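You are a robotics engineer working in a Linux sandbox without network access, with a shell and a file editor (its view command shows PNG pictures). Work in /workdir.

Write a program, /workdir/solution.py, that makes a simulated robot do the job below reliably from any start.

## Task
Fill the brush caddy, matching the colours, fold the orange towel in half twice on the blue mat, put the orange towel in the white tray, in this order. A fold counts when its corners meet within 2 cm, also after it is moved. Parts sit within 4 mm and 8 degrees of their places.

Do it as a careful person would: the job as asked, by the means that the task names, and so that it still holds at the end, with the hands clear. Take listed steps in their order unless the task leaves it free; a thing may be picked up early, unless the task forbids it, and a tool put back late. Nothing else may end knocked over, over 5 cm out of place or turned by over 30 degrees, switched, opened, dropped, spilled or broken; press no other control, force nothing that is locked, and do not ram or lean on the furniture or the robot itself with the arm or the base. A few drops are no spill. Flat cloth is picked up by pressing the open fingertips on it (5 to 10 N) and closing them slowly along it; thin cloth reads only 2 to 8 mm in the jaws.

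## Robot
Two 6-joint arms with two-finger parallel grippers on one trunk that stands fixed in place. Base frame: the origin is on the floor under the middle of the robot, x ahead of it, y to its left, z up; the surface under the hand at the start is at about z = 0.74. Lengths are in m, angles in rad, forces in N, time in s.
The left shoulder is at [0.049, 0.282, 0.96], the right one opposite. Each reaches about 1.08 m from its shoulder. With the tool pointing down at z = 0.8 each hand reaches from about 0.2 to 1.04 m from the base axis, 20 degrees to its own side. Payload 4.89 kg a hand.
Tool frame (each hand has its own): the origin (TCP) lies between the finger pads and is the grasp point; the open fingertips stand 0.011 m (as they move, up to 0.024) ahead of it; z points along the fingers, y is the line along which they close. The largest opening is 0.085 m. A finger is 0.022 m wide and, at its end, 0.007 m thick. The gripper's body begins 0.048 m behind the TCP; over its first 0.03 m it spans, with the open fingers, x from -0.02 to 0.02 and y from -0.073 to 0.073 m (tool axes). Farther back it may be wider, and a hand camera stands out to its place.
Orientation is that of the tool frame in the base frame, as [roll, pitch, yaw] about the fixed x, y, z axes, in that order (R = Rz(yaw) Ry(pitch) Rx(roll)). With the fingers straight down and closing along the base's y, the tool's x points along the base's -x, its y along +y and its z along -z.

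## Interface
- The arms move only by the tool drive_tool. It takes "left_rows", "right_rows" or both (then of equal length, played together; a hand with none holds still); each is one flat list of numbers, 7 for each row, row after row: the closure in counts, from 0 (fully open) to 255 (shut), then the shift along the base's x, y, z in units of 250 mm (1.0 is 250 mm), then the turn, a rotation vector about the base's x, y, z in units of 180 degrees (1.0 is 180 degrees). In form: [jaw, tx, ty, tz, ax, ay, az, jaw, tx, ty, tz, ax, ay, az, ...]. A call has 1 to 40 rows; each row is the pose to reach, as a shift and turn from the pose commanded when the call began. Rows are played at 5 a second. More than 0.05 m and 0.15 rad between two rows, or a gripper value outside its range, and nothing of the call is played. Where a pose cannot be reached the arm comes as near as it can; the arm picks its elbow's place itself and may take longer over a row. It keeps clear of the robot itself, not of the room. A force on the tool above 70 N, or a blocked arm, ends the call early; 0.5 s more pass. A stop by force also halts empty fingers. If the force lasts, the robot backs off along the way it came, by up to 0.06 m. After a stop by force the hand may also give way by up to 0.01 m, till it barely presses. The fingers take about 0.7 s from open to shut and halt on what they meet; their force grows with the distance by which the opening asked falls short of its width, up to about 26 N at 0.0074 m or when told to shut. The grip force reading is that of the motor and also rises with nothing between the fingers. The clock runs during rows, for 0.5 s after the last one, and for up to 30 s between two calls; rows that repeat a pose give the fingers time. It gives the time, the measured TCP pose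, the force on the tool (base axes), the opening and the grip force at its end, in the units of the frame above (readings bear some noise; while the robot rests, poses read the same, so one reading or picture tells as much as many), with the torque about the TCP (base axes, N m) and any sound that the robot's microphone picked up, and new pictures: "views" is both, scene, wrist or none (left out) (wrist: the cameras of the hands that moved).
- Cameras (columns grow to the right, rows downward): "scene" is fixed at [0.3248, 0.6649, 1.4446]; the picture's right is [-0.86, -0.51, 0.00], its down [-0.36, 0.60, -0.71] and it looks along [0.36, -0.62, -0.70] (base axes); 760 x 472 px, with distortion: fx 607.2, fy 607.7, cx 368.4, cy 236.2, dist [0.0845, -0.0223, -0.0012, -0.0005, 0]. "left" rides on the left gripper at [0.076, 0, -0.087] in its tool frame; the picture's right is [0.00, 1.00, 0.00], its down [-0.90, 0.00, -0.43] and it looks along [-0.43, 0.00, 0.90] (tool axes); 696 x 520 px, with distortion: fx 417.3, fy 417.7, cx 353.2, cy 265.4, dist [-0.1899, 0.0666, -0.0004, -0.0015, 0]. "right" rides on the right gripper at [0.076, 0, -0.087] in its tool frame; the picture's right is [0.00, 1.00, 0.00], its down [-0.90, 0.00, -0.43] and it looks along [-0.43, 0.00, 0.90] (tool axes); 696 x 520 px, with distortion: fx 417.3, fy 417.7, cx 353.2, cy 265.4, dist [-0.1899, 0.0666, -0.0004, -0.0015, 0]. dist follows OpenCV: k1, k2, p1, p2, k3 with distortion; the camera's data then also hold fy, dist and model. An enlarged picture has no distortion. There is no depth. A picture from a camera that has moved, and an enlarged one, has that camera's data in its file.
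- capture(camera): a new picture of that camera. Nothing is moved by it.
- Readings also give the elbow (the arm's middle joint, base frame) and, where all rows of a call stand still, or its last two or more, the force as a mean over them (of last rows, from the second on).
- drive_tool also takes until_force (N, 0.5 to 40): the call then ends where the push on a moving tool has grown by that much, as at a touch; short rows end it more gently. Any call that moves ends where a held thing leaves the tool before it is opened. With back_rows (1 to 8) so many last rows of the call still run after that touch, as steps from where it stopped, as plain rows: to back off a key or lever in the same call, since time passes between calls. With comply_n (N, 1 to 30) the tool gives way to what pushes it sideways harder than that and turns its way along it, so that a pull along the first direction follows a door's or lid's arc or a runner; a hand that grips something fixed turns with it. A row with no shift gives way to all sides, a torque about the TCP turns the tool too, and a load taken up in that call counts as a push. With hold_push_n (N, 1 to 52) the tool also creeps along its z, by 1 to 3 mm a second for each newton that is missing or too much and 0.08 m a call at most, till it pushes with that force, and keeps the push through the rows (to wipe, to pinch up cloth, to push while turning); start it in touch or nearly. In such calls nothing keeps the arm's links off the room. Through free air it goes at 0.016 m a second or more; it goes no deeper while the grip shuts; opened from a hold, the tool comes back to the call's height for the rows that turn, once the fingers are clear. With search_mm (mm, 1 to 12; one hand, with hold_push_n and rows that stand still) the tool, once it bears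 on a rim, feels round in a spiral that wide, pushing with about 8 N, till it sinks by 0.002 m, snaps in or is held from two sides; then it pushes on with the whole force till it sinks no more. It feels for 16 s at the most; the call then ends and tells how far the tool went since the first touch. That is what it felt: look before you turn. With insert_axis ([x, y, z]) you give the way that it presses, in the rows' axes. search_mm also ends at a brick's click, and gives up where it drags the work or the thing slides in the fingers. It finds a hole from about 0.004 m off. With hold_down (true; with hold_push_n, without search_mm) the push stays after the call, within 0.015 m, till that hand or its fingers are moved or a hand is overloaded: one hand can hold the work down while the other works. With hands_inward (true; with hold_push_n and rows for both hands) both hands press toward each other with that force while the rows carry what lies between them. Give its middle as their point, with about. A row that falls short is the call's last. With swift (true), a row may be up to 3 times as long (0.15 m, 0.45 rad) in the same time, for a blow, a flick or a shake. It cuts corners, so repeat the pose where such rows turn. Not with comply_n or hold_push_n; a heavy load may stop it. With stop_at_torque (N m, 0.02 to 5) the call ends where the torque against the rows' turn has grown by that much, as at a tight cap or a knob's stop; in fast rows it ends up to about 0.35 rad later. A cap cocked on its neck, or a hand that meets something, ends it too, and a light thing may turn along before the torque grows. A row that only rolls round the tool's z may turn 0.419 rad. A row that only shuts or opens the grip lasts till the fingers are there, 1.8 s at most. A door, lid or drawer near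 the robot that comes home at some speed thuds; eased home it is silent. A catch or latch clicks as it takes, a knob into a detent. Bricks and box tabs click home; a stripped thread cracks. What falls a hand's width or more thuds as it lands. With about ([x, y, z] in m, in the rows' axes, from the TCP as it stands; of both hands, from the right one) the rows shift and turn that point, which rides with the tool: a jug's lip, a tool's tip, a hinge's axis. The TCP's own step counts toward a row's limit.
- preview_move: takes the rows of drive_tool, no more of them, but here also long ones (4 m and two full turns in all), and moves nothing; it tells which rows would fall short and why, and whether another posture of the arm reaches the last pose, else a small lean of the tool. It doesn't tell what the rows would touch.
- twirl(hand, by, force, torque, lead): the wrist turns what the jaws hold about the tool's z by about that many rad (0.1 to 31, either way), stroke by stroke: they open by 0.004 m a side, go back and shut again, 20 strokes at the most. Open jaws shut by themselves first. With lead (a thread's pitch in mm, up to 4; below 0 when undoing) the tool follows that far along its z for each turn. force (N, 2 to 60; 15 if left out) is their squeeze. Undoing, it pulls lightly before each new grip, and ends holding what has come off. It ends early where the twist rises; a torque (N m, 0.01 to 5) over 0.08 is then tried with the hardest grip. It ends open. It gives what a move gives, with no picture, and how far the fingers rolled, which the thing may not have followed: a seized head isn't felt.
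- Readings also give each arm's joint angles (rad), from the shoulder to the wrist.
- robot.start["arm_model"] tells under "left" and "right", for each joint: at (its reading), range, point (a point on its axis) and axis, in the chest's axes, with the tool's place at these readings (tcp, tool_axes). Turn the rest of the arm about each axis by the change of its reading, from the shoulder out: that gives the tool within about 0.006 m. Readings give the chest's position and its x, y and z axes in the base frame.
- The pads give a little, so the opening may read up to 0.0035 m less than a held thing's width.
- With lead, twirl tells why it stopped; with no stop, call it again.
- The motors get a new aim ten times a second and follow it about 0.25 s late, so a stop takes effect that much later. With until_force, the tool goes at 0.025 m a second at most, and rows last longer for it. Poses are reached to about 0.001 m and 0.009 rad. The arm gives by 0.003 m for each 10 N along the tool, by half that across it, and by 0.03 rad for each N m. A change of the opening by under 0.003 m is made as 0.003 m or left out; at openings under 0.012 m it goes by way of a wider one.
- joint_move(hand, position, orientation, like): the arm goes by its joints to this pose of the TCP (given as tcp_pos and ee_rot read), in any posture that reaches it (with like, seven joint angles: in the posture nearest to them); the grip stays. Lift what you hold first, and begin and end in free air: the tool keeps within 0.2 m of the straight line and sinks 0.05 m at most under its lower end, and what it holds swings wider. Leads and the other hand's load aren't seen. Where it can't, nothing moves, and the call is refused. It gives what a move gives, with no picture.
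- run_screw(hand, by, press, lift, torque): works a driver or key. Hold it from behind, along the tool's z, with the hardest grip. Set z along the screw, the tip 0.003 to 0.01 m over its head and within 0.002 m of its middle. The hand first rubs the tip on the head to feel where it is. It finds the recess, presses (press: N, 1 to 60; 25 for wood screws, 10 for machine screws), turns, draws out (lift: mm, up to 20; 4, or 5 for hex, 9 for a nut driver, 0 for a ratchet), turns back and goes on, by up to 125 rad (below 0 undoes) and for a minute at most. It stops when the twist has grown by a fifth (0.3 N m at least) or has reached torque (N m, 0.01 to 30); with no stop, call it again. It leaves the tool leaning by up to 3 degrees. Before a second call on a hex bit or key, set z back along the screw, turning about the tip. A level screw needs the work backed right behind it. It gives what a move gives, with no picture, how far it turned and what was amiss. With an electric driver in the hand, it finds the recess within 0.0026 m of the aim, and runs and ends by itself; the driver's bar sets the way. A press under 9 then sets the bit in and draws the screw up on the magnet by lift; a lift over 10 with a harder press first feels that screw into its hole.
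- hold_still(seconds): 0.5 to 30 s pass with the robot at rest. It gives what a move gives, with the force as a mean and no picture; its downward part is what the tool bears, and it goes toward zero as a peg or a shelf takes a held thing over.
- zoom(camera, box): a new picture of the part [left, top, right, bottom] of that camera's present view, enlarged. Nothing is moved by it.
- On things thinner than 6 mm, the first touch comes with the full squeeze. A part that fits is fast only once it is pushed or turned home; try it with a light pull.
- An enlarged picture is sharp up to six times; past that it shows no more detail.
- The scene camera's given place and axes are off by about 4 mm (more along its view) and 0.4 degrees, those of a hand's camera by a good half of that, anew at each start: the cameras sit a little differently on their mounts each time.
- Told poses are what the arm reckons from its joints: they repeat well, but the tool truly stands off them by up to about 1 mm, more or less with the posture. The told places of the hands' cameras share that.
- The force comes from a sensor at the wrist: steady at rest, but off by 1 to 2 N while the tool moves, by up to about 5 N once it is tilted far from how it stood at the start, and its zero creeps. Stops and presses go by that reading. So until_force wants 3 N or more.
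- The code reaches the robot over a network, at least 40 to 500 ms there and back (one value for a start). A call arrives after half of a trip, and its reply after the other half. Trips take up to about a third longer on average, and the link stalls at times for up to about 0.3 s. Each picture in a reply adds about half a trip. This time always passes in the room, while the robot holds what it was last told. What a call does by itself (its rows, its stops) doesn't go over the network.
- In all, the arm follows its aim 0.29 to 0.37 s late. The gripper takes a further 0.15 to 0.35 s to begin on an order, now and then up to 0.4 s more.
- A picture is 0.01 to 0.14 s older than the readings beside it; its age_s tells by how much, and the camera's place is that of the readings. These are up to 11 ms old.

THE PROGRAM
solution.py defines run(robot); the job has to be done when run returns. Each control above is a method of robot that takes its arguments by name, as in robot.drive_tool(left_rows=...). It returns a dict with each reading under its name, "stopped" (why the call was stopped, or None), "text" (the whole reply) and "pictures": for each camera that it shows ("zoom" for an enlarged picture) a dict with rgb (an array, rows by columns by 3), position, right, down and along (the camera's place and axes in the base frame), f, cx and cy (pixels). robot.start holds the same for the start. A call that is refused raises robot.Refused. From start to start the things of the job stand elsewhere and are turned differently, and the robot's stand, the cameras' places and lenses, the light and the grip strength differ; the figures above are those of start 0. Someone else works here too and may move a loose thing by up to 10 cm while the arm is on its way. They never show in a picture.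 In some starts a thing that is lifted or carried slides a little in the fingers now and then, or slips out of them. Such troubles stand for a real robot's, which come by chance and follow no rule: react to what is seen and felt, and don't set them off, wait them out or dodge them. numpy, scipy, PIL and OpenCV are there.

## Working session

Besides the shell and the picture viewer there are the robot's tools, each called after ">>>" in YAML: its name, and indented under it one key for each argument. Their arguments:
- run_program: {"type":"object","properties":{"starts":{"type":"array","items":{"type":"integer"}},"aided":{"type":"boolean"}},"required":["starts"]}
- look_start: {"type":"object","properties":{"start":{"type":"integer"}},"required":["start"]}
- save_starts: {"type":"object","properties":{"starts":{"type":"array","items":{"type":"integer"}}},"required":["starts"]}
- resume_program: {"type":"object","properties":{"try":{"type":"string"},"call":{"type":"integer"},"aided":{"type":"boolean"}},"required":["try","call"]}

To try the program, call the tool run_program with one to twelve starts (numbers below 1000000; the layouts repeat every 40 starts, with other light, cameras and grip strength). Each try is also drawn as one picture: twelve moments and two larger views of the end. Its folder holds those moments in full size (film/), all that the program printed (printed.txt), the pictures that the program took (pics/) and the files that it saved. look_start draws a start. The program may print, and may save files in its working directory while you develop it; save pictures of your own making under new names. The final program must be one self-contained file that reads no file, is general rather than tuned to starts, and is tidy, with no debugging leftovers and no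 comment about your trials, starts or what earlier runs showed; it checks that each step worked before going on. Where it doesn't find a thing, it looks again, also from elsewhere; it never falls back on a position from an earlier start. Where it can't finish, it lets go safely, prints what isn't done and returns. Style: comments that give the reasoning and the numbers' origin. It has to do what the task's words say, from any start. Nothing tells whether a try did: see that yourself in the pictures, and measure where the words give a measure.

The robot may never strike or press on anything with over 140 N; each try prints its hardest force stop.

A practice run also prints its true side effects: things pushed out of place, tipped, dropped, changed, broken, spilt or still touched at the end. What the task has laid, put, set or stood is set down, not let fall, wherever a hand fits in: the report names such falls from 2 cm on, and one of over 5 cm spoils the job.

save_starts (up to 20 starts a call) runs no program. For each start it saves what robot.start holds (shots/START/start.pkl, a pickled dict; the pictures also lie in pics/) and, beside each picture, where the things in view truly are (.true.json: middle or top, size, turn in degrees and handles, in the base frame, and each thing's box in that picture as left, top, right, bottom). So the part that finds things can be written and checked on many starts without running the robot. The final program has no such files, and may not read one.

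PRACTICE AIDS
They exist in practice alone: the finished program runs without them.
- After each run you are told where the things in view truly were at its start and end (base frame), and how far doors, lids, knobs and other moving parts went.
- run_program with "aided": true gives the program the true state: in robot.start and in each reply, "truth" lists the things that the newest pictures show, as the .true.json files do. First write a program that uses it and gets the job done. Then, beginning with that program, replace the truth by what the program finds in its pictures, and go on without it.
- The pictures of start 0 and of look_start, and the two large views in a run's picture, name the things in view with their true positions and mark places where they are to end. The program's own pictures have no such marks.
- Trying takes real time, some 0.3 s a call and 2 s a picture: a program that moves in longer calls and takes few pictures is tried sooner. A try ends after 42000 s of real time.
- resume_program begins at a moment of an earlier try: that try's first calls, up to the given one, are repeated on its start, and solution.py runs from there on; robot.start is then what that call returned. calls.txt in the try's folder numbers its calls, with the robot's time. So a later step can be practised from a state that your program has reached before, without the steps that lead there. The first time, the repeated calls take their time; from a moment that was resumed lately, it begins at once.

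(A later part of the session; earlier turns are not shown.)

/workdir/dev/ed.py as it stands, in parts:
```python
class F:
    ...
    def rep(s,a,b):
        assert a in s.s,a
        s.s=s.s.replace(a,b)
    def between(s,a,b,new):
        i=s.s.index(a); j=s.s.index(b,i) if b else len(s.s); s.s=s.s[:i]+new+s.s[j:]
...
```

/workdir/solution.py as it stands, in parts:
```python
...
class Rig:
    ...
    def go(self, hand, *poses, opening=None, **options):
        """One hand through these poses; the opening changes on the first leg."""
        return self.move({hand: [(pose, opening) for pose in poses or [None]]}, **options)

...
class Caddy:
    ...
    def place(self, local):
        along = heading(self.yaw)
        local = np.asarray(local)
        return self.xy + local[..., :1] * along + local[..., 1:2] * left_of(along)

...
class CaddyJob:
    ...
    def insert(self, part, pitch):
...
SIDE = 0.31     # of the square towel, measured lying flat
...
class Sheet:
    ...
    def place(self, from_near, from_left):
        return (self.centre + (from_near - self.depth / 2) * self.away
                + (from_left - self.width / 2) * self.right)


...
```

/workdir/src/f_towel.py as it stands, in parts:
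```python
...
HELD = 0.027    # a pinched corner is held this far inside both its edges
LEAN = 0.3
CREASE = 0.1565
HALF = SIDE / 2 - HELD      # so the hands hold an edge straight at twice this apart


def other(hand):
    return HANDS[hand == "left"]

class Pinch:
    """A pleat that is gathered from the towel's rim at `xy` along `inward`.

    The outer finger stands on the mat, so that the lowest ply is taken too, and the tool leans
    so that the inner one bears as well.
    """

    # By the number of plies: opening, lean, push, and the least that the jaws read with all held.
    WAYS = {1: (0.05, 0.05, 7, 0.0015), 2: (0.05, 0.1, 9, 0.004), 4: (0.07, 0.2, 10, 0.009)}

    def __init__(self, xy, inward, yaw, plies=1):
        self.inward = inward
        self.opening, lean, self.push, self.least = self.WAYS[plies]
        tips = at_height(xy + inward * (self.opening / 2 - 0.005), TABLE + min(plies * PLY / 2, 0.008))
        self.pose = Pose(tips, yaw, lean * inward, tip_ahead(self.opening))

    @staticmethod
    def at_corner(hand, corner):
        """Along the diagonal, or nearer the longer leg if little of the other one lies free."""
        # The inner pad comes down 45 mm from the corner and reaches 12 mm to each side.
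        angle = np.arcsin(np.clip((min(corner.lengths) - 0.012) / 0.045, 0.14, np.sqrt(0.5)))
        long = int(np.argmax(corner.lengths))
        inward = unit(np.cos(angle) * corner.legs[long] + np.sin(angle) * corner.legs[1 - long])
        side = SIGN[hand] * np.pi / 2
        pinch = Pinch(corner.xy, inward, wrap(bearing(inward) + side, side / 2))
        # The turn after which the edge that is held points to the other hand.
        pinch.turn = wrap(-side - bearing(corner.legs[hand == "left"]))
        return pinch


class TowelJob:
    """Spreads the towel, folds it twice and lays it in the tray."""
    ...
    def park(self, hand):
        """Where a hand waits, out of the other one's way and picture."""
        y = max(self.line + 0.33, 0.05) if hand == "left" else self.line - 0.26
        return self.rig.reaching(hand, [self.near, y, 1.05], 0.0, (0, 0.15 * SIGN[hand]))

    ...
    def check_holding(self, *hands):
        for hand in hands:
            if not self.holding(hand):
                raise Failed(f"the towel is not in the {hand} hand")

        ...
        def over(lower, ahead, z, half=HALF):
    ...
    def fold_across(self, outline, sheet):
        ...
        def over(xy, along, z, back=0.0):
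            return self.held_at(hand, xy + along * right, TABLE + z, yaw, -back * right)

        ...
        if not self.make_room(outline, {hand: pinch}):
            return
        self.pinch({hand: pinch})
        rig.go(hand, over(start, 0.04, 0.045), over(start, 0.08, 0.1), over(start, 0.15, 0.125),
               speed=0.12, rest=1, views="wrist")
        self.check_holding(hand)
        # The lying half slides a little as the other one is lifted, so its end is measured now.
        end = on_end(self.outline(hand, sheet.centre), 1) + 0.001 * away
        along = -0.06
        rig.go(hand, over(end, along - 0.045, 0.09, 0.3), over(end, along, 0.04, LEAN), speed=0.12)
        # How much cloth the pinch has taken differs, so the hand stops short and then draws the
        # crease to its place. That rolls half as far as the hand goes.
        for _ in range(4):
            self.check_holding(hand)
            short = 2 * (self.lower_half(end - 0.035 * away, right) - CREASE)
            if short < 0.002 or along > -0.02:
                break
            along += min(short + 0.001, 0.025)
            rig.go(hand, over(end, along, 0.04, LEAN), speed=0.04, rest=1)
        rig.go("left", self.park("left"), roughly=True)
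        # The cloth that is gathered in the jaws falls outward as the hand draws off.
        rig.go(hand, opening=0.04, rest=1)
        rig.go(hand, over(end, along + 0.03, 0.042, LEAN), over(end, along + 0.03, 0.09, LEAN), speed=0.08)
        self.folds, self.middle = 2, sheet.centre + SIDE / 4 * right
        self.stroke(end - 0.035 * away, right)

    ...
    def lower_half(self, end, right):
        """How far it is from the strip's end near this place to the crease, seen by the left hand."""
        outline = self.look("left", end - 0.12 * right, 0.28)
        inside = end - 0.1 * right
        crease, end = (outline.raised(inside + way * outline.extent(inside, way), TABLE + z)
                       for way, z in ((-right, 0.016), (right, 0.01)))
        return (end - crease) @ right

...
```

```bash
cd /workdir && cat src/d_caddy.py
```

```text
# ---------------------------------------------------------------- filling the caddy

HOLE_FLOOR = TABLE + 0.008      # felt with a part
PAD = 0.012     # the middle of the pads' hold lies this far ahead of the TCP
# A foot carried this high clears a seated bottle, also after sliding 25 mm in the fingers.
CARRY = HOLE_FLOOR + 0.1 + 0.027
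NEAR = CADDY_TOP + 0.04     # from here down a foot goes by feel
# A lying part is gripped with the tool pitched by this much toward its foot. A quarter turn
# later it stands, with the tool pitched about as much the other way.
LYING_PITCH = -0.85


def hand_points(opening):
    """Points all over the fingers, the gripper's body and the camera, in tool axes."""
    boxes = finger_boxes(opening) + [((-0.02, 0, -0.08), (0.02, 0.073, -0.048)),
                                     ((-0.04, 0, -0.2), (0.04, 0.04, -0.08)),
                                     ((0.05, 0, -0.11), (0.1, 0.03, -0.075))]
    points = np.concatenate([
        list(itertools.product(*(np.linspace(a, b, min(2 + int((b - a) / 0.006), 8))
                                 for a, b in zip(low, high)))) for low, high in boxes])
    return np.concatenate([points, points * [1, -1, 1]])


class CaddyJob:
    """The left hand puts each part into the hole of its colour."""

    hand = "left"

    def __init__(self, rig, mat):
        self.rig, self.mat = rig, mat
        self.caddy = None
        self.loose = {}     # part -> foot and axis, for those on the table
        self.seated = set()
        self.tried = set()
        self.surveys = 0

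    def run(self):
        for _ in range(12):
            try:
                self.survey()
                # Standing parts first, as they may be in the way of a fallen one; and the low
                # brushes before the bottles, so that the hand seldom works beside a bottle.
                for part in sorted(self.loose, key=lambda part: (
                        self.loose[part][1][2] < 0.5, part in self.tried, PARTS.index(part))):
                    self.put_in(part)
            except Failed as trouble:
                print(f"{trouble}; looking again")
                self.let_go()
            if len(self.seated) == len(PARTS):
                return
        raise Failed("not in the caddy: "
                     + ", ".join(part.name for part in PARTS if part not in self.seated))

    # ------------------------------------------------------------ looking

    def above(self, xy, z, yaw=0.0, lean=(0.0, 0.0)):
        return self.rig.reaching(self.hand, at_height(xy, z), yaw, lean)

    def survey(self):
        """Find the caddy and the parts, left of the mat, from three places high up."""
        # Each new survey stands a little elsewhere, to see what was hidden from the last.
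        middle = self.mat + [0, 0.33] + 0.06 * heading(2.4 * self.surveys) * min(self.surveys, 1)
        self.surveys += 1
        stands = [((-0.15, -0.2), 0.5, -0.1), ((-0.15, 0.22), -0.5, -0.1), ((0.04, 0), 0, -0.25)]
        views = [self.rig.look(self.hand, self.above(middle + off, 1.1, yaw, back * heading(yaw)),
                               opening=OPEN) for off, yaw, back in stands]
        self.inspect_caddy(max((find_caddy(view, middle, 0.33) for view in views),
                               key=lambda found: found[1])[0])
        self.loose = {}
        for part in self.tried - self.seated:       # it may have slipped into its hole
            if self.shows_in_hole(views, part):
                self.seated.add(part)
        # The area searched begins at the table's near edge, just before the mat's.
        area = self.mat + [0.1, 0.3], 0.345
        # Black comes last: shadows and bristles are dark too, so all that is known is left out.
        for part in sorted(set(PARTS) - self.seated, key=lambda part: part.colour == "black"):
            if part.colour == "black":
                self.hide_known(views, block=True)
            found = [find_part(views, part, Grid(*area, 0.004), self.caddy)]
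            if part in self.tried or (found[0][2] < 0.5 and self.surveys > 1):
                found.append(find_part(views, part, Grid(*area, 0.007), self.caddy, LEVEL_AXES))
            foot, axis, score = max(found, key=lambda trial: trial[2])
            if score > 0.25:
                self.loose[part] = foot, axis

    def inspect_caddy(self, rough):
        """Fit the caddy from close by and, the first time, read the colours of its rings."""
        colours = self.caddy and self.caddy.colours
        for yaw in (0.0, -0.8, 0.8):
            view = self.rig.look(self.hand, self.above(rough.xy, CARRY + 0.06, yaw))
            caddy, fit = fit_caddy(view, Caddy(rough.xy, rough.yaw, colours))
            if fit < 0.35:
                caddy, _ = find_caddy(view, rough.xy, 0.12)
                caddy, fit = fit_caddy(view, Caddy(caddy.xy, caddy.yaw, colours))
            caddy.colours = colours or read_ring_colours(view, caddy)
            if fit >= 0.35 and caddy.colours:
                self.caddy = caddy
                return
        raise Failed("the caddy and its coloured rings were not seen")

    def seat(self, part):
        return at_height(self.caddy.hole(part.colour), HOLE_FLOOR)

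    def shows_in_hole(self, views, part):
        # In the caddy the black handle mirrors the wood, so only its darkness tells. The limits
        # lie halfway between the scores of an empty hole and of a filled one.
        colour, least = ("dark", 0.4) if part.colour == "black" else (part.colour, 0.25)
        maps = [view.colour(colour) * view.free for view in views]
        return joint_score(views, maps, part, self.seat(part), lowest=CADDY_TOP - HOLE_FLOOR) > least

    def known(self, but=None):
        """Each part whose place is known, with its foot and axis."""
        places = {**self.loose, **{part: (self.seat(part), UP) for part in self.seated}}
        return [(part, *place) for part, place in places.items() if part is not but]

    def hide_known(self, views, but=None, block=False):
        for view in views:
            if block:
                view.hide(self.caddy.hull(CADDY_TOP))
            for part, foot, axis in self.known(but):
                view.hide(part.hull(foot, axis), 1)

    def locate(self, part, yaw):
        """Find a loose part exactly, from two sides, ending over it at about this yaw."""
        foot, axis = self.loose[part]
        middle = foot + part.body / 2 * axis
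        aside = -1.2 if yaw > bearing(self.rig.outward(self.hand, middle)) else 1.2
        views = [self.rig.look(self.hand, self.above(middle, CARRY + 0.025, turn),
                               opening=self.wide(part)) for turn in (yaw + aside, yaw)]
        grid = Grid(middle, 0.04, 0.0025)
        foot, axis, score = max((find_part(views, part, grid, self.caddy, axes)
                                 for axes in ([UP], LEVEL_AXES)), key=lambda trial: trial[2])
        if axis[2]:
            foot = fit_standing(views, part, foot)
        else:
            foot, axis = fit_lying(views, part, foot, axis)
        # Someone may have moved it between the two pictures, so the last must show it by itself.
        last, shown = part_score(views[-1], views[-1].colour(part.colour), part, foot, axis)
        if score < 0.3 or (shown > 0.5 and last < 0.15):
            raise Failed(f"the {part.name} is not where it was seen before")
        self.loose[part] = foot, axis
        return foot, axis

    def follow_caddy(self, view):
        """Fit the caddy anew, as it may have been moved. Gives how far it was off."""
        caddy, fit = fit_caddy(view, self.caddy)
        if fit < 0.35:
            caddy, _ = find_caddy(view, self.caddy.xy, 0.12)
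            caddy, fit = fit_caddy(view, Caddy(caddy.xy, caddy.yaw, self.caddy.colours))
        if fit < 0.35:
            raise Failed("the caddy is not where it was")
        off = distance(caddy.place(HOLES[:, :2]), self.caddy.place(HOLES[:, :2])).max()
        self.caddy = caddy
        return off

    # ------------------------------------------------------------ planning

    @staticmethod
    def wide(part):
        return 2 * part.radius + 0.02

    @staticmethod
    def holding(point, yaw, pitch):
        """The pads' hold at this point. The jaws' line is level, so a part that is taken upright
        is upright again wherever the tool has the same pitch about that line."""
        return Pose(point, yaw, pitch * heading(yaw), PAD)

    def lifted(self, pose, z):
        """The same hold at height z, leaning more if the reach needs it."""
        return self.rig.reaching(self.hand, at_height(pose.point(PAD), z), pose.yaw, pose.lean, PAD)

    def room(self, pose, points, part):
        """The least gap between the hand, coming straight down to this pose, and other things."""
        points = pose.pos + points @ pose.rot.T
        gaps = [0.02, *self.caddy.gap(points[points[:, 2] < CADDY_TOP + 0.002, :2])]
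        for other, foot, axis in self.known(but=part):
            if axis[2]:
                discs = [(foot, other.radius, foot[2] + other.body + 0.003),
                         (foot, TOP_RADIUS, foot[2] + other.height)]
            else:
                discs = [(foot + along * axis, other.radius, foot[2] + other.radius)
                         for along in np.linspace(0.005, other.height - 0.005, 5)]
            for centre, radius, top in discs:
                gaps.extend(distance(points[points[:, 2] < top + 0.002], centre) - radius - 0.001)
        return min(gaps)

    def within_reach(self, pose):
        """Can the hand be here and 7 cm higher, with its wrist well inside its range?"""
        outward = bearing(self.rig.outward(self.hand, pose.pos))
        return (self.rig.spare_reach(self.hand, pose.shifted(0.07 * UP)) > 0.008
                and self.rig.spare_fold(self.hand, pose) > 0
                and abs(pose.yaw - outward) < 2.2)

    def best_hold(self, part, foot, pitch):
        """Of the holds on an upright part, the one with most room; and that room."""
        outward = bearing(self.rig.outward(self.hand, foot))
        points = hand_points(self.wide(part))
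        trials = [(-1.0, -1.0, None)]
        for turn in np.arange(-1.6, 1.61, 0.1):
            pose = self.holding(foot + part.grip * UP, outward + turn, pitch)
            if self.within_reach(pose):
                room = self.room(pose, points, part)
                trials.append((room - 0.003 * abs(turn), room, pose))
        _, room, pose = max(trials, key=lambda trial: trial[0])
        return pose, room

    def plan(self, part):
        """How to hold a standing part: with the least pitch that reaches both it and its hole."""
        trials = []
        for pitch in sorted(0.05 * np.arange(-4, 11), key=abs):
            pose, room = self.best_hold(part, self.loose[part][0], pitch)
            room = min(room, self.best_hold(part, self.seat(part), pitch)[1], 0.004)
            trials.append((room - 0.004 * abs(pitch), pose, pitch))
            if room == 0.004:
                break
        room, pose, pitch = max(trials, key=lambda trial: trial[0])
        if room < -0.008:
            raise Failed(f"the hand can't get at the {part.name} or its hole")
        return pose, pitch

    def righting(self, part, middle, yaw):
        """The two holds that stand up a part lying here toward `yaw`; None if there is no room."""
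        taken = self.holding(at_height(middle, TABLE + part.radius + 0.004), yaw, LYING_PITCH)
        stood = self.holding(at_height(middle, TABLE + part.body / 2), yaw, LYING_PITCH + np.pi / 2)
        points = hand_points(self.wide(part))
        if all(self.within_reach(pose) and self.room(pose, points, part) > 0.012
               for pose in (taken, stood)):
            return taken, stood
        return None

    def free_spots(self, part, near):
        """Places on the table left of the mat that are well clear of all things, nearest first."""
        xy = Grid(self.mat + [0, 0.38], 0.18, 0.03).xy.reshape(-1, 2)
        clear = (self.caddy.gap(xy) > 0.07) & (distance(xy, self.rig.axis[self.hand]) < 0.75)
        for _, foot, _ in self.known(but=part):
            clear &= distance(xy, foot) > 0.09
        return sorted(xy[clear], key=lambda spot: distance(spot, near))

    # ------------------------------------------------------------ moving

    def put_in(self, part):
        self.tried.add(part)
        foot, axis = self.loose[part]
        yaw = self.plan(part)[0].yaw if axis[2] else bearing(self.rig.outward(self.hand, foot))
        if not self.locate(part, yaw)[1][2]:
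            self.stand_up(part)
            if not self.locate(part, self.plan(part)[0].yaw)[1][2]:
                raise Failed(f"the {part.name} fell over again")
        hold, pitch = self.plan(part)
        self.take(part, hold)
        try:
            self.insert(part, pitch)
        except Failed:
            if self.holds(part):
                self.put_aside(part, pitch)
            raise
        # It was felt to go down where the hole was seen; so it is in, if the caddy has stayed put.
        view = self.rig.look(self.hand, self.above(self.seat(part), CARRY + 0.04,
                                                   self.rig.pose(self.hand).yaw))
        view.hide(part.hull(self.seat(part)))
        self.hide_known([view])
        if self.follow_caddy(view) > 0.008:
            raise Failed(f"the caddy has moved while the {part.name} was put in")
        self.seated.add(part)

    def holds(self, part):
        # The pads give by up to 3.5 mm, and a brush's collar is 2.5 mm wider than its handle.
        opening = self.rig.opening(self.hand)
        return not self.rig.asked[self.hand] and 0.018 < opening < 2 * part.radius + 0.006

    def check_held(self, part):
        if not self.holds(part):
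            raise Failed(f"the {part.name} is not between the jaws")

    def take(self, part, hold, lift=CARRY):
        """Come down on the part by feel, grip it and lift its foot to `lift`."""
        rig, hand = self.rig, self.hand
        over = self.lifted(hold, CARRY + 0.01)
        rig.go(hand, over, hold.shifted(0.06 * UP), opening=self.wide(part), rest=1)
        if rig.go(hand, hold, speed=0.025, until_force=6):
            raise Failed(f"the fingers met something on the way down to the {part.name}")
        rig.go(hand, opening=0.0, rest=1)
        self.check_held(part)
        del self.loose[part]
        rig.go(hand, hold.shifted(0.06 * UP), self.lifted(hold, lift + part.grip), speed=0.15)
        self.check_held(part)

    def lower(self, hold, above=0.035, speed=0.02):
        """Bring the hold down by feel till the part stands on something. Gives how far above
        `hold` that was; a part that has slid in the fingers stands early."""
        rig, hand = self.rig, self.hand
        rig.go(hand, hold.shifted(above * UP), speed=0.15, rest=1)
        rig.go(hand, hold.shifted(-0.006 * UP), speed=speed, until_force=5)
        return rig.pose(hand).pos[2] - hold.pos[2]

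    def insert(self, part, pitch):
        rig, hand = self.rig, self.hand
        # Look from the carrying height, then from just over the hole, till the caddy stays put.
        height, depth = CARRY, CADDY_TOP - HOLE_FLOOR
        for _ in range(6):
            hold, _ = self.best_hold(part, self.seat(part), pitch)
            if hold is None:
                raise Failed(f"the hole for the {part.name} is out of reach")
            view = rig.look(hand, self.lifted(hold, height + part.grip))
            self.check_held(part)
            held = view.tool.point(PAD)
            view.hide(np.concatenate([part.hull(held - (part.grip + slid) * UP)
                                      for slid in (0, 0.02)]), 3)
            self.hide_known([view])
            if self.follow_caddy(view) > 0.008:
                rig.go(hand, self.lifted(view.tool, CARRY + part.grip))
                height = CARRY
            elif height == CARRY:
                height = NEAR
            else:
                break
        else:
            raise Failed("the caddy keeps moving")
        hold = self.holding(self.seat(part) + part.grip * UP, hold.yaw, pitch)
        short = self.lower(hold, NEAR - HOLE_FLOOR - 0.005, speed=0.015)
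        self.check_held(part)
        if short > depth - 0.006:       # on the rim: the hole has little over 1 mm of play
            rig.go(hand, least=2, hold_push_n=9, search_mm=5, insert_axis=[0, 0, -1])
            short = rig.pose(hand).pos[2] - hold.pos[2]
        if short > depth - 0.003:
            raise Failed(f"the {part.name} doesn't go into its hole")
        self.let_go()

    def put_aside(self, part, pitch):
        """Stand the held part on a free spot of the table."""
        here = self.rig.pose(self.hand)
        self.rig.go(self.hand, self.lifted(here, CARRY + part.grip), speed=0.15)
        for spot in self.free_spots(part, here.pos):
            hold, room = self.best_hold(part, at_height(spot, TABLE), pitch)
            if room > 0.01:
                self.rig.go(self.hand, self.lifted(hold, CARRY + part.grip))
                self.lower(hold, above=0.06)
                return

    def stand_up(self, part):
        """Stand a fallen part on its foot, after laying it elsewhere if it has no room here."""
        rig, hand = self.rig, self.hand
        for _ in range(3):
            foot, axis = self.loose[part]
            middle = foot + part.body / 2 * axis
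            outward = bearing(rig.outward(hand, middle))
            holds = self.righting(part, middle, wrap(bearing(axis), outward))
            if holds:
                break
            self.lay_elsewhere(part, middle, wrap(bearing(axis), outward), outward)
            if self.locate(part, rig.pose(hand).yaw)[1][2]:
                return
        else:
            raise Failed(f"there is no room to stand the {part.name} up")
        taken, stood = holds
        self.take(part, taken, lift=TABLE + 0.03)
        rig.go(hand, stood.shifted(0.05 * UP), turn=0.5)
        self.check_held(part)
        self.lower(stood, above=0.025, speed=0.012)
        self.loose[part] = at_height(middle, TABLE), UP
        self.let_go()

    def lay_elsewhere(self, part, middle, toward, outward):
        """Take a lying part from above and lay it crosswise on a free spot."""
        rig, hand = self.rig, self.hand
        yaw = outward + wrap(2 * (toward - outward)) / 2     # either end may be ahead
        points = hand_points(self.wide(part))
        # With the fingertips 3 mm over the table the pads reach below the part's middle.
        middle = at_height(middle, TABLE + 0.016)
        holds = [self.holding(middle + along * at_height(heading(toward), 0), yaw, pitch)
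                 for pitch in (0, 0.2, -0.2, 0.4, -0.4) for along in (0, 0.015, -0.015, 0.028)]
        hold = max(holds, key=lambda pose: min(self.room(pose, points, part), 0.005)
                   - (not self.within_reach(pose)))
        for spot, side in itertools.product(self.free_spots(part, middle), (1, -1)):
            ahead = bearing(rig.outward(hand, spot))
            turned = yaw + wrap(ahead + side * np.pi / 2 - toward)
            if abs(turned - ahead) < 1.7 and self.righting(part, spot, ahead + side * np.pi / 2):
                break
        else:
            raise Failed(f"there is no free spot for the {part.name}")
        self.take(part, hold)
        laid = self.holding(at_height(spot, hold.point(PAD)[2]), turned, hold.lean @ heading(yaw))
        rig.go(hand, self.lifted(laid, CARRY + part.grip))
        self.check_held(part)
        self.lower(laid, above=0.025, speed=0.012)
        axis = at_height(heading(ahead + side * np.pi / 2), 0)
        self.loose[part] = at_height(spot, TABLE + part.radius) - part.body / 2 * axis, axis
        self.let_go()

    def let_go(self):
        """Open by a little and rise straight up, clear of all parts."""
        rig, hand = self.rig, self.hand
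        if not rig.asked[hand]:
            rig.go(hand, opening=rig.opening(hand) + 0.016, rest=1)
        pose = rig.pose(hand)
        if pose.point(PAD)[2] < CARRY:
            rig.go(hand, pose.shifted(0.04 * UP), self.lifted(pose, CARRY + 0.02), speed=0.15)
```

```bash
cd /workdir && cat dev/hooks.py dev/tail5.py dev/x6.py dev/s27.py dev/s28.py dev/s29.py dev/s18.py dev/ed.py
```

```text
import pickle, traceback
np.set_printoptions(precision=3, suppress=True, linewidth=200)
LOG=[]; MOVES=[]; LIMIT=99
def _wrap():
    ov=Rig.view; om=Rig.move
    def tag(): return '/'.join(f.name for f in traceback.extract_stack()[-6:-2] if f.name not in ('run','_run_code','<module>','look','go','together','<dictcomp>','<listcomp>'))
    def view(s,h):
        v=ov(s,h); r=s.reading
        if h in (r.get('pictures') or {}):
            LOG.append((tag(),h,{k:(x if k!='pictures' else {h:x[h]}) for k,x in r.items() if k!='text'},s.cast[h],s.shift[h]))
        return v
    def move(s,paths,*a,**k):
        out=om(s,paths,*a,**k)
        MOVES.append((tag(),{h:p[-1][0] and p[-1][0].pos for h,p in paths.items()},{k:x for k,x in s.reading.items() if k not in('pictures',)}))
        return out
    Rig.view=view; Rig.move=move
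_wrap()
def truth_of(rig,name,r=None):
    tr=(r or rig.reading).get('truth') or []
    for t in (tr['things'] if isinstance(tr,dict) else tr):
        if t['name']==name.replace('brush','dauber brush') or t['name']==name: return t
def save():
    pickle.dump(LOG,open('log.pkl','wb')); pickle.dump(MOVES,open('moves.pkl','wb'))
def towel_job(robot):
    rig=Rig(robot); r=robot.capture(camera='scene')
    c=truth_of(rig,'brush caddy',r); mat=np.array(truth_of(rig,'blue mat',r)['top'][:2])
    return TowelJob(rig,mat,Caddy(c['centre'][:2],np.radians(c['yaw'])))
def own(rig): return np.array(truth_of(rig,'orange towel')['own_corners'])
def resumed(robot,folds):
    st=dict(robot.start)
    st['arm_model']={h:{'point':[[.06,SIGN[h]*.42,0]]} for h in HANDS}
    st['pictures']={h:robot.capture(camera=h)['pictures'][h] for h in HANDS}
    robot.start=st
    job=towel_job(robot); job.folds=folds; job.rig.far_limit=job.mat[0]+.16; job.rig.right_limit=job.mat[1]-.3
    job.middle=np.array(truth_of(job.rig,'orange towel',robot.capture(camera='right'))['centre'][:2])
    return job
def describe(job):
    t=truth_of(job.rig,'orange towel')
    if not t: return 'unseen'
    oc=np.array(t['own_corners'])[:,:2]; P=lambda v:'(%d,%d)'%tuple((v*1000).round())
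    if job.folds==1:
        z=np.array(t['own_corners'])[:,2]; o=np.argsort(-oc[:,1]); L=sorted(o[:2],key=lambda i:z[i]); R=sorted(o[2:],key=lambda i:z[i])
        return 'f1 '+P(oc[L[1]]-oc[L[0]])+P(oc[R[1]]-oc[R[0]])
    if job.folds==2:
        d=oc-oc.mean(0)
        if job.tray.gap(oc.mean(0))<0: d=left_of(d)
        return 'f2 %s max %.0f'%(''.join(map(P,d)),1000*distance(oc[:,None],oc[None]).max())
    return 'open %s'%t['lies_open']
def report(job):
    o=job.survey(); h=Sheet(o)
    print('t%.0f %s | %.0fx%.0f %.2f'%(job.rig.reading['time_s'],describe(job),h.depth*1000,h.width*1000,h.fill)); return h
SHOTS=[]
def observe(job,xy,frm,far=.26,tilt=1.15):
    """left camera looks at xy from level direction frm"""
    rig=job.rig; d=-unit(frm); yaw=wrap(bearing(d)); lean=tilt-.1
    p=Pose([0,0,0],yaw,lean*d); look=p.rot@np.array([-.1,0,.995]); cam=at_height(xy,TABLE+.03)-far*look
    # camera is below the tool when it leans away from it: keep it off the table
    p=Pose(cam-p.rot@np.array([.076,0,-.087]),yaw,lean*d)
    rig.go('left',p.shifted(.12*UP),p,opening=OPEN,roughly=True); job.obs=at_height(xy,TABLE+.03)
def shot(job,label,at=None,half=.075):
    rig=job.rig; pic=rig.robot.capture(camera='left')['pictures']['left']
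    v=View(pic,rig.pose('left'),OPEN,np.ones(3),np.zeros(3)); at=job.obs if at is None else at
    c=v.project(at); r=half*417/np.linalg.norm(at-v.origin)
    im=cv2.getRectSubPix(np.ascontiguousarray(pic['rgb'][...,::-1]),(int(2*r),int(1.6*r)),tuple(map(float,c)))
    im=cv2.resize(im[::-1,::-1].copy(),(400,320),interpolation=cv2.INTER_CUBIC); cv2.putText(im,label,(4,16),0,.5,(255,255,255)); SHOTS.append(im)
    ims=SHOTS+[im*0]*(-len(SHOTS)%4)
    cv2.imwrite('shots.png',np.vstack([np.hstack(ims[i:i+4]) for i in range(0,len(ims),4)]))
import os
def variant():
    """next free ticket; shared between resumed runs"""
    for k in range(200):
        try: os.close(os.open('/workdir/dev/tick/%d'%k,os.O_CREAT|os.O_EXCL)); return k
        except FileExistsError: pass
def frame(job,sheet):
    oc=own(job.rig)[:,:2]; oc=oc-oc.mean(0); return 1000*np.stack([oc@sheet.away,-oc@sheet.right],1)
_sv=TowelJob.survey; N=[0]; LIMIT=12
def sv(s):
    o=_sv(s); h=Sheet(o); N[0]+=1
    d=describe(s)
    print('t%.0f %s'%(s.rig.reading['time_s'],d)+('' if s.folds and s.is_neat(h) else ' %.0fx%.0f %.2f'%(h.depth*1000,h.width*1000,h.fill)),end=' | ')
    if N[0]>LIMIT: raise KeyboardInterrupt
    return o
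TowelJob.survey=sv
def nm(s,c):
    oc=own(s.rig); return '%d%s'%(distance(oc,c.xy).argmin(),'' if distance(oc,c.xy).min()<.012 else '?')
_sp=TowelJob.spread
def sp(s,cs,first,aside):
    print('spread',*[nm(s,c) for c in cs.values()],end=' '); return _sp(s,cs,first,aside)
TowelJob.spread=sp
_mr=TowelJob.make_room
def mr(s,o,p):
    m=o.middle; r=_mr(s,o,p)
    if not r: print('slide',(s.middle-m).round(2),end=' ')
    return r
TowelJob.make_room=mr
_ho=TowelJob.hang_out
def ho(s,o,c=None):
    print('hang',c and nm(s,c),end=' '); return _ho(s,o,c)
TowelJob.hang_out=ho
_run=run
def run(robot):
    try: _run(robot)
    except KeyboardInterrupt: print('limit')
    finally: save()
_lh=TowelJob.lower_half
def lh(s,end,right):
    r=_lh(s,end,right); oc=own(s.rig)[:,:2]
    print('half %.1f (tip %.0f)'%(r*1e3,1e3*(oc[3]-s.tips('right')[:2])@right),end=' '); return r
TowelJob.lower_half=lh
def crease(job,o):
    o=Outline(o.view,o.middle,TABLE+.015); s=Sheet(o); oc=own(job.rig)[:,:2]
    q=np.stack([(o.xy-oc[3])@s.away,-(o.xy-oc[3])@s.right],1)*1000
    print('crease %.1f e %.0f'%(np.median(q[(abs(q[:,0]-25)<12)&(q[:,1]>80),1]),1e3*(oc[3]-oc[0])@s.right))
_st=TowelJob.stroke
def st(s,*a):
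    print(describe(s),end=' -> '); return _st(s,*a)
TowelJob.stroke=st
def run(robot):
    job=resumed(robot,1); rig=job.rig
    job.tray=Tray(job.mat+[-.04,-.35],0)
    try:
        outline=job.survey(); sheet=Sheet(outline); print(describe(job))
        job.fold_across(outline,sheet); outline=job.survey(); print(describe(job)); crease(job,outline)
        job.carry(outline,Sheet(outline)); job.survey(); print(describe(job))
    finally: save()
exec(open('/workdir/dev/off.py').read())
np.set_printoptions(precision=0,suppress=True)
# per run: fold_across: corners 0,1 rel. tips after pinch / before release, tips rel. corner 3
for run in sorted(glob.glob('runs/'+sys.argv[1]+'*')):
    rows=[]
    for tag,goal,r in moves(run[5:]):
        tr=r.get('truth') or []; T={t['name']:t for t in (tr['things'] if isinstance(tr,dict) else tr)}
        if 'orange towel' in T and 'fold_across' in tag and 'make_room' not in tag and 'mr/' not in tag:
            h='right'; rot=Rotation.from_euler('xyz',r[h+'_ee_rot']).as_matrix(); tip=np.array(r[h+'_tcp_pos'])+rot[:,2]*tip_ahead(r[h+'_grip_width'])
            rows.append((tag,tip,r[h+'_grip_width'],np.array(T['orange towel']['own_corners'])))
    I=lambda v:(v*1000).round().astype(int)
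    k=[i for i,x in enumerate(rows) if 'pinch' in x[0]][-1]
    a=rows[k]; b=rows[k+2]; c=rows[-1]
    print(run[9:],'w%.1f'%(a[2]*1e3),*I(a[3][:2]-a[1]),'| w%.1f'%(b[2]*1e3),*I(b[3][:2]-b[1]),'tip-3',I(b[1]-b[3][3]),'| 0-3',I(c[3][0]-c[3][3])[:2],'3moved',I(c[3][3]-b[3][3])[:2])
exec(open('/workdir/dev/off.py').read())
# carry: corners rel. tips (tool-level frame: inward, left, up) after pinch and before release
for pat in sys.argv[1:]:
  for run in sorted(glob.glob('runs/'+pat+'*')):
    rows=[]
    for tag,goal,r in moves(run[5:]):
        tr=r.get('truth') or []; T={t['name']:t for t in (tr['things'] if isinstance(tr,dict) else tr)}
        if 'orange towel' in T and 'carry' in tag and 'make_room' not in tag and 'mr/' not in tag:
            h='right'; rot=Rotation.from_euler('xyz',r[h+'_ee_rot']).as_matrix(); tip=np.array(r[h+'_tcp_pos'])+rot[:,2]*tip_ahead(r[h+'_grip_width'])
            oc=np.array(T['orange towel']['own_corners']); u=unit(rot[:2,1])
            rows.append((tag,tip,r[h+'_grip_width'],oc,-(oc-tip)@rot[:,2],u,r['time_s']))
    I=lambda v:(v*1000).round().astype(int)
    ks=[i for i,x in enumerate(rows) if 'pinch' in x[0]]
    if not ks: continue
    k=ks[-1]; a=rows[k]; b=rows[min(k+3,len(rows)-1)]; s=rows[k-4]; e=rows[-1]
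    def fr(x):
        d=x[3][:,:2]-x[3][:,:2].mean(0); return np.stack([d@turned(x[5],-np.pi/4),d@turned(x[5],np.pi/4)],1)
    D=fr(e)-fr(s)
    print(run[5:].replace('start',''),'z%.1f'%(1e3*(rows[k-2][1][2]-TABLE)),'w%.1f'%(a[2]*1e3),I(a[4]),'w%.1f'%(b[2]*1e3),I(b[4]),'d',*['(%d,%d)'%tuple(I(x)) for x in D],'max %.0f'%(1e3*distance(e[3][:,None],e[3][None]).max()))
exec(open('/workdir/dev/off.py').read())
R=[]
for pat in sys.argv[1:]:
  for run in sorted(glob.glob('runs/'+pat+'*')):
    V=load(run[5:]); k=[i for i,v in enumerate(V) if 'fold_across' in v.tag]
    if not k: continue
    j=k[-1]+1
    while j+1<len(V) and 'survey' in V[j+1].tag and V[j+1].r['time_s']-V[j].r['time_s']<5: j+=1
    v=V[j]; T=v.T['orange towel']; oc=np.array(T['own_corners'])[:,:2]
    o=Outline(v,np.array(T['centre'][:2]),TABLE+.015); s=Sheet(o)
    rel=lambda p:np.array([(p-oc[3])@s.away,-(p-oc[3])@s.right])*1000
    q=np.stack([(o.xy-oc[3])@s.away,-(o.xy-oc[3])@s.right],1)*1000
    cre=[np.median(q[(abs(q[:,0]-a)<8)&(q[:,1]>80),1]) for a in (15,60,120)]
    end=[np.median(q[(abs(q[:,0]-a)<8)&(q[:,1]<80),1]) for a in (15,60,120)]
    print(run[5:].replace('start',''),'0',rel(oc[0]).round(),'1',rel(oc[1]).round(),'crease',np.round(cre,1),'end',np.round(end,1),'cam',rel(v.origin[:2]).round())
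    if abs(rel(oc[0])[1])<30: R.append([rel(oc[0])[1],*cre])
R=np.array(R); 
for c in (1,2,3):
    p=np.polyfit(R[:,c],R[:,0],1); print(p,np.std(R[:,0]),np.std(R[:,0]-np.polyval(p,R[:,c])))
A=np.c_[R[:,1:],np.ones(len(R))]; c=np.linalg.lstsq(A,R[:,0],rcond=None)[0]; print(c,np.std(R[:,0]-A@c))
exec(open('/workdir/dev/off.py').read())
# usage: s18.py cols scale run:idx,idx ...   (raw pictures, or with t suffix rectified)
ims=[];lab=[]
if len(sys.argv)==2:
    print([(i,v.tag.split('/')[-2:][0][:9],v.hand[0],round(v.r['time_s'])) for i,v in enumerate(load(sys.argv[1]))]); sys.exit()
for a in sys.argv[3:]:
    run,idx=a.split(':'); V=load(run)
    for i in idx.split(','):
        v=V[int(i.rstrip('t'))]
        if i.endswith('t'): im=annot(v,half=.208,res=.0008)
        else:
            im=bgr(v,.8); T=v.T.get('orange towel')
            if T:
                for k,p in enumerate(v.project(T['own_corners'])): cv2.putText(im,str(k),tuple(map(int,p)),0,.6,(255,255,255)); cv2.circle(im,tuple(map(int,p)),2,(255,255,255),-1)
        ims.append(im); lab.append(f'{run} {i} {v.tag[-22:]} {v.hand}')
mont(ims,int(sys.argv[1]),'view/a.png',float(sys.argv[2]),lab)
class F:
    def __init__(s,p): s.p=p; s.s=open(p).read()
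    def rep(s,a,b):
        assert a in s.s,a
        s.s=s.s.replace(a,b)
    def between(s,a,b,new):
        i=s.s.index(a); j=s.s.index(b,i) if b else len(s.s); s.s=s.s[:i]+new+s.s[j:]
    def __enter__(s): return s
    def __exit__(s,t,*a):
        if not t: open(s.p,'w').write(s.s)
```

```bash
cd /workdir && rm -rf src_bak3 && cp -r src src_bak3 && cat > /tmp/e.py <<'EOF'
import sys; sys.path.insert(0,'dev')
from ed import F
with F('src/f_towel.py') as f:
    f.rep('''LEAN = 0.3
CREASE = 0.1565
HALF = SIDE / 2 - HELD      # so the hands hold an edge straight at twice this apart
''','''HALF = SIDE / 2 - HELD      # so the hands hold an edge straight at twice this apart
# From the lower end to the outside of the second crease, when the upper end lies right: half the
# side, and a little more for what the crease rolls back when the hand lets go.
CREASE = SIDE / 2 + 0.0035
''')
    f.rep("4: (0.07, 0.2, 10, 0.009)","4: (0.07, 0.2, 10, 0.008)")
    f.between('''        along = -0.06
''','''        self.folds, self.middle = 2, sheet''','''        along, back = -0.07, 0.3
        rig.go(hand, over(end, -0.11, 0.09, back), over(end, along, 0.04, back), speed=0.12)
        # How much cloth the pinch has taken differs, so the hand stops short and then draws the
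        # crease to its place. That rolls half as far as the hand goes.
        for _ in range(4):
            self.check_holding(hand)
            short = 2 * (self.lower_half(end - 0.035 * away, right) - CREASE)
            if short < 0.002 or along > -0.02:
                break
            along += min(short + 0.001, 0.025)
            rig.go(hand, over(end, along, 0.04, back), speed=0.04, rest=1)
        rig.go("left", self.park("left"), roughly=True)
        # The cloth that is gathered in the jaws falls outward as the hand draws off.
        rig.go(hand, opening=0.04, rest=1)
        rig.go(hand, *(over(end, along + 0.03, z, back) for z in (0.042, 0.09)), speed=0.08)
''')
EOF
python /tmp/e.py && cat >> dev/tail5.py <<'EOF'
_lh=TowelJob.lower_half
def lh(s,end,right):
    r=_lh(s,end,right); print('h%.0f'%(r*1e3),end=' '); return r
TowelJob.lower_half=lh
EOF
cat src/*.py dev/hooks.py dev/tail5.py > solution.py; python -c "import solution"
```

```text
(no output)
```

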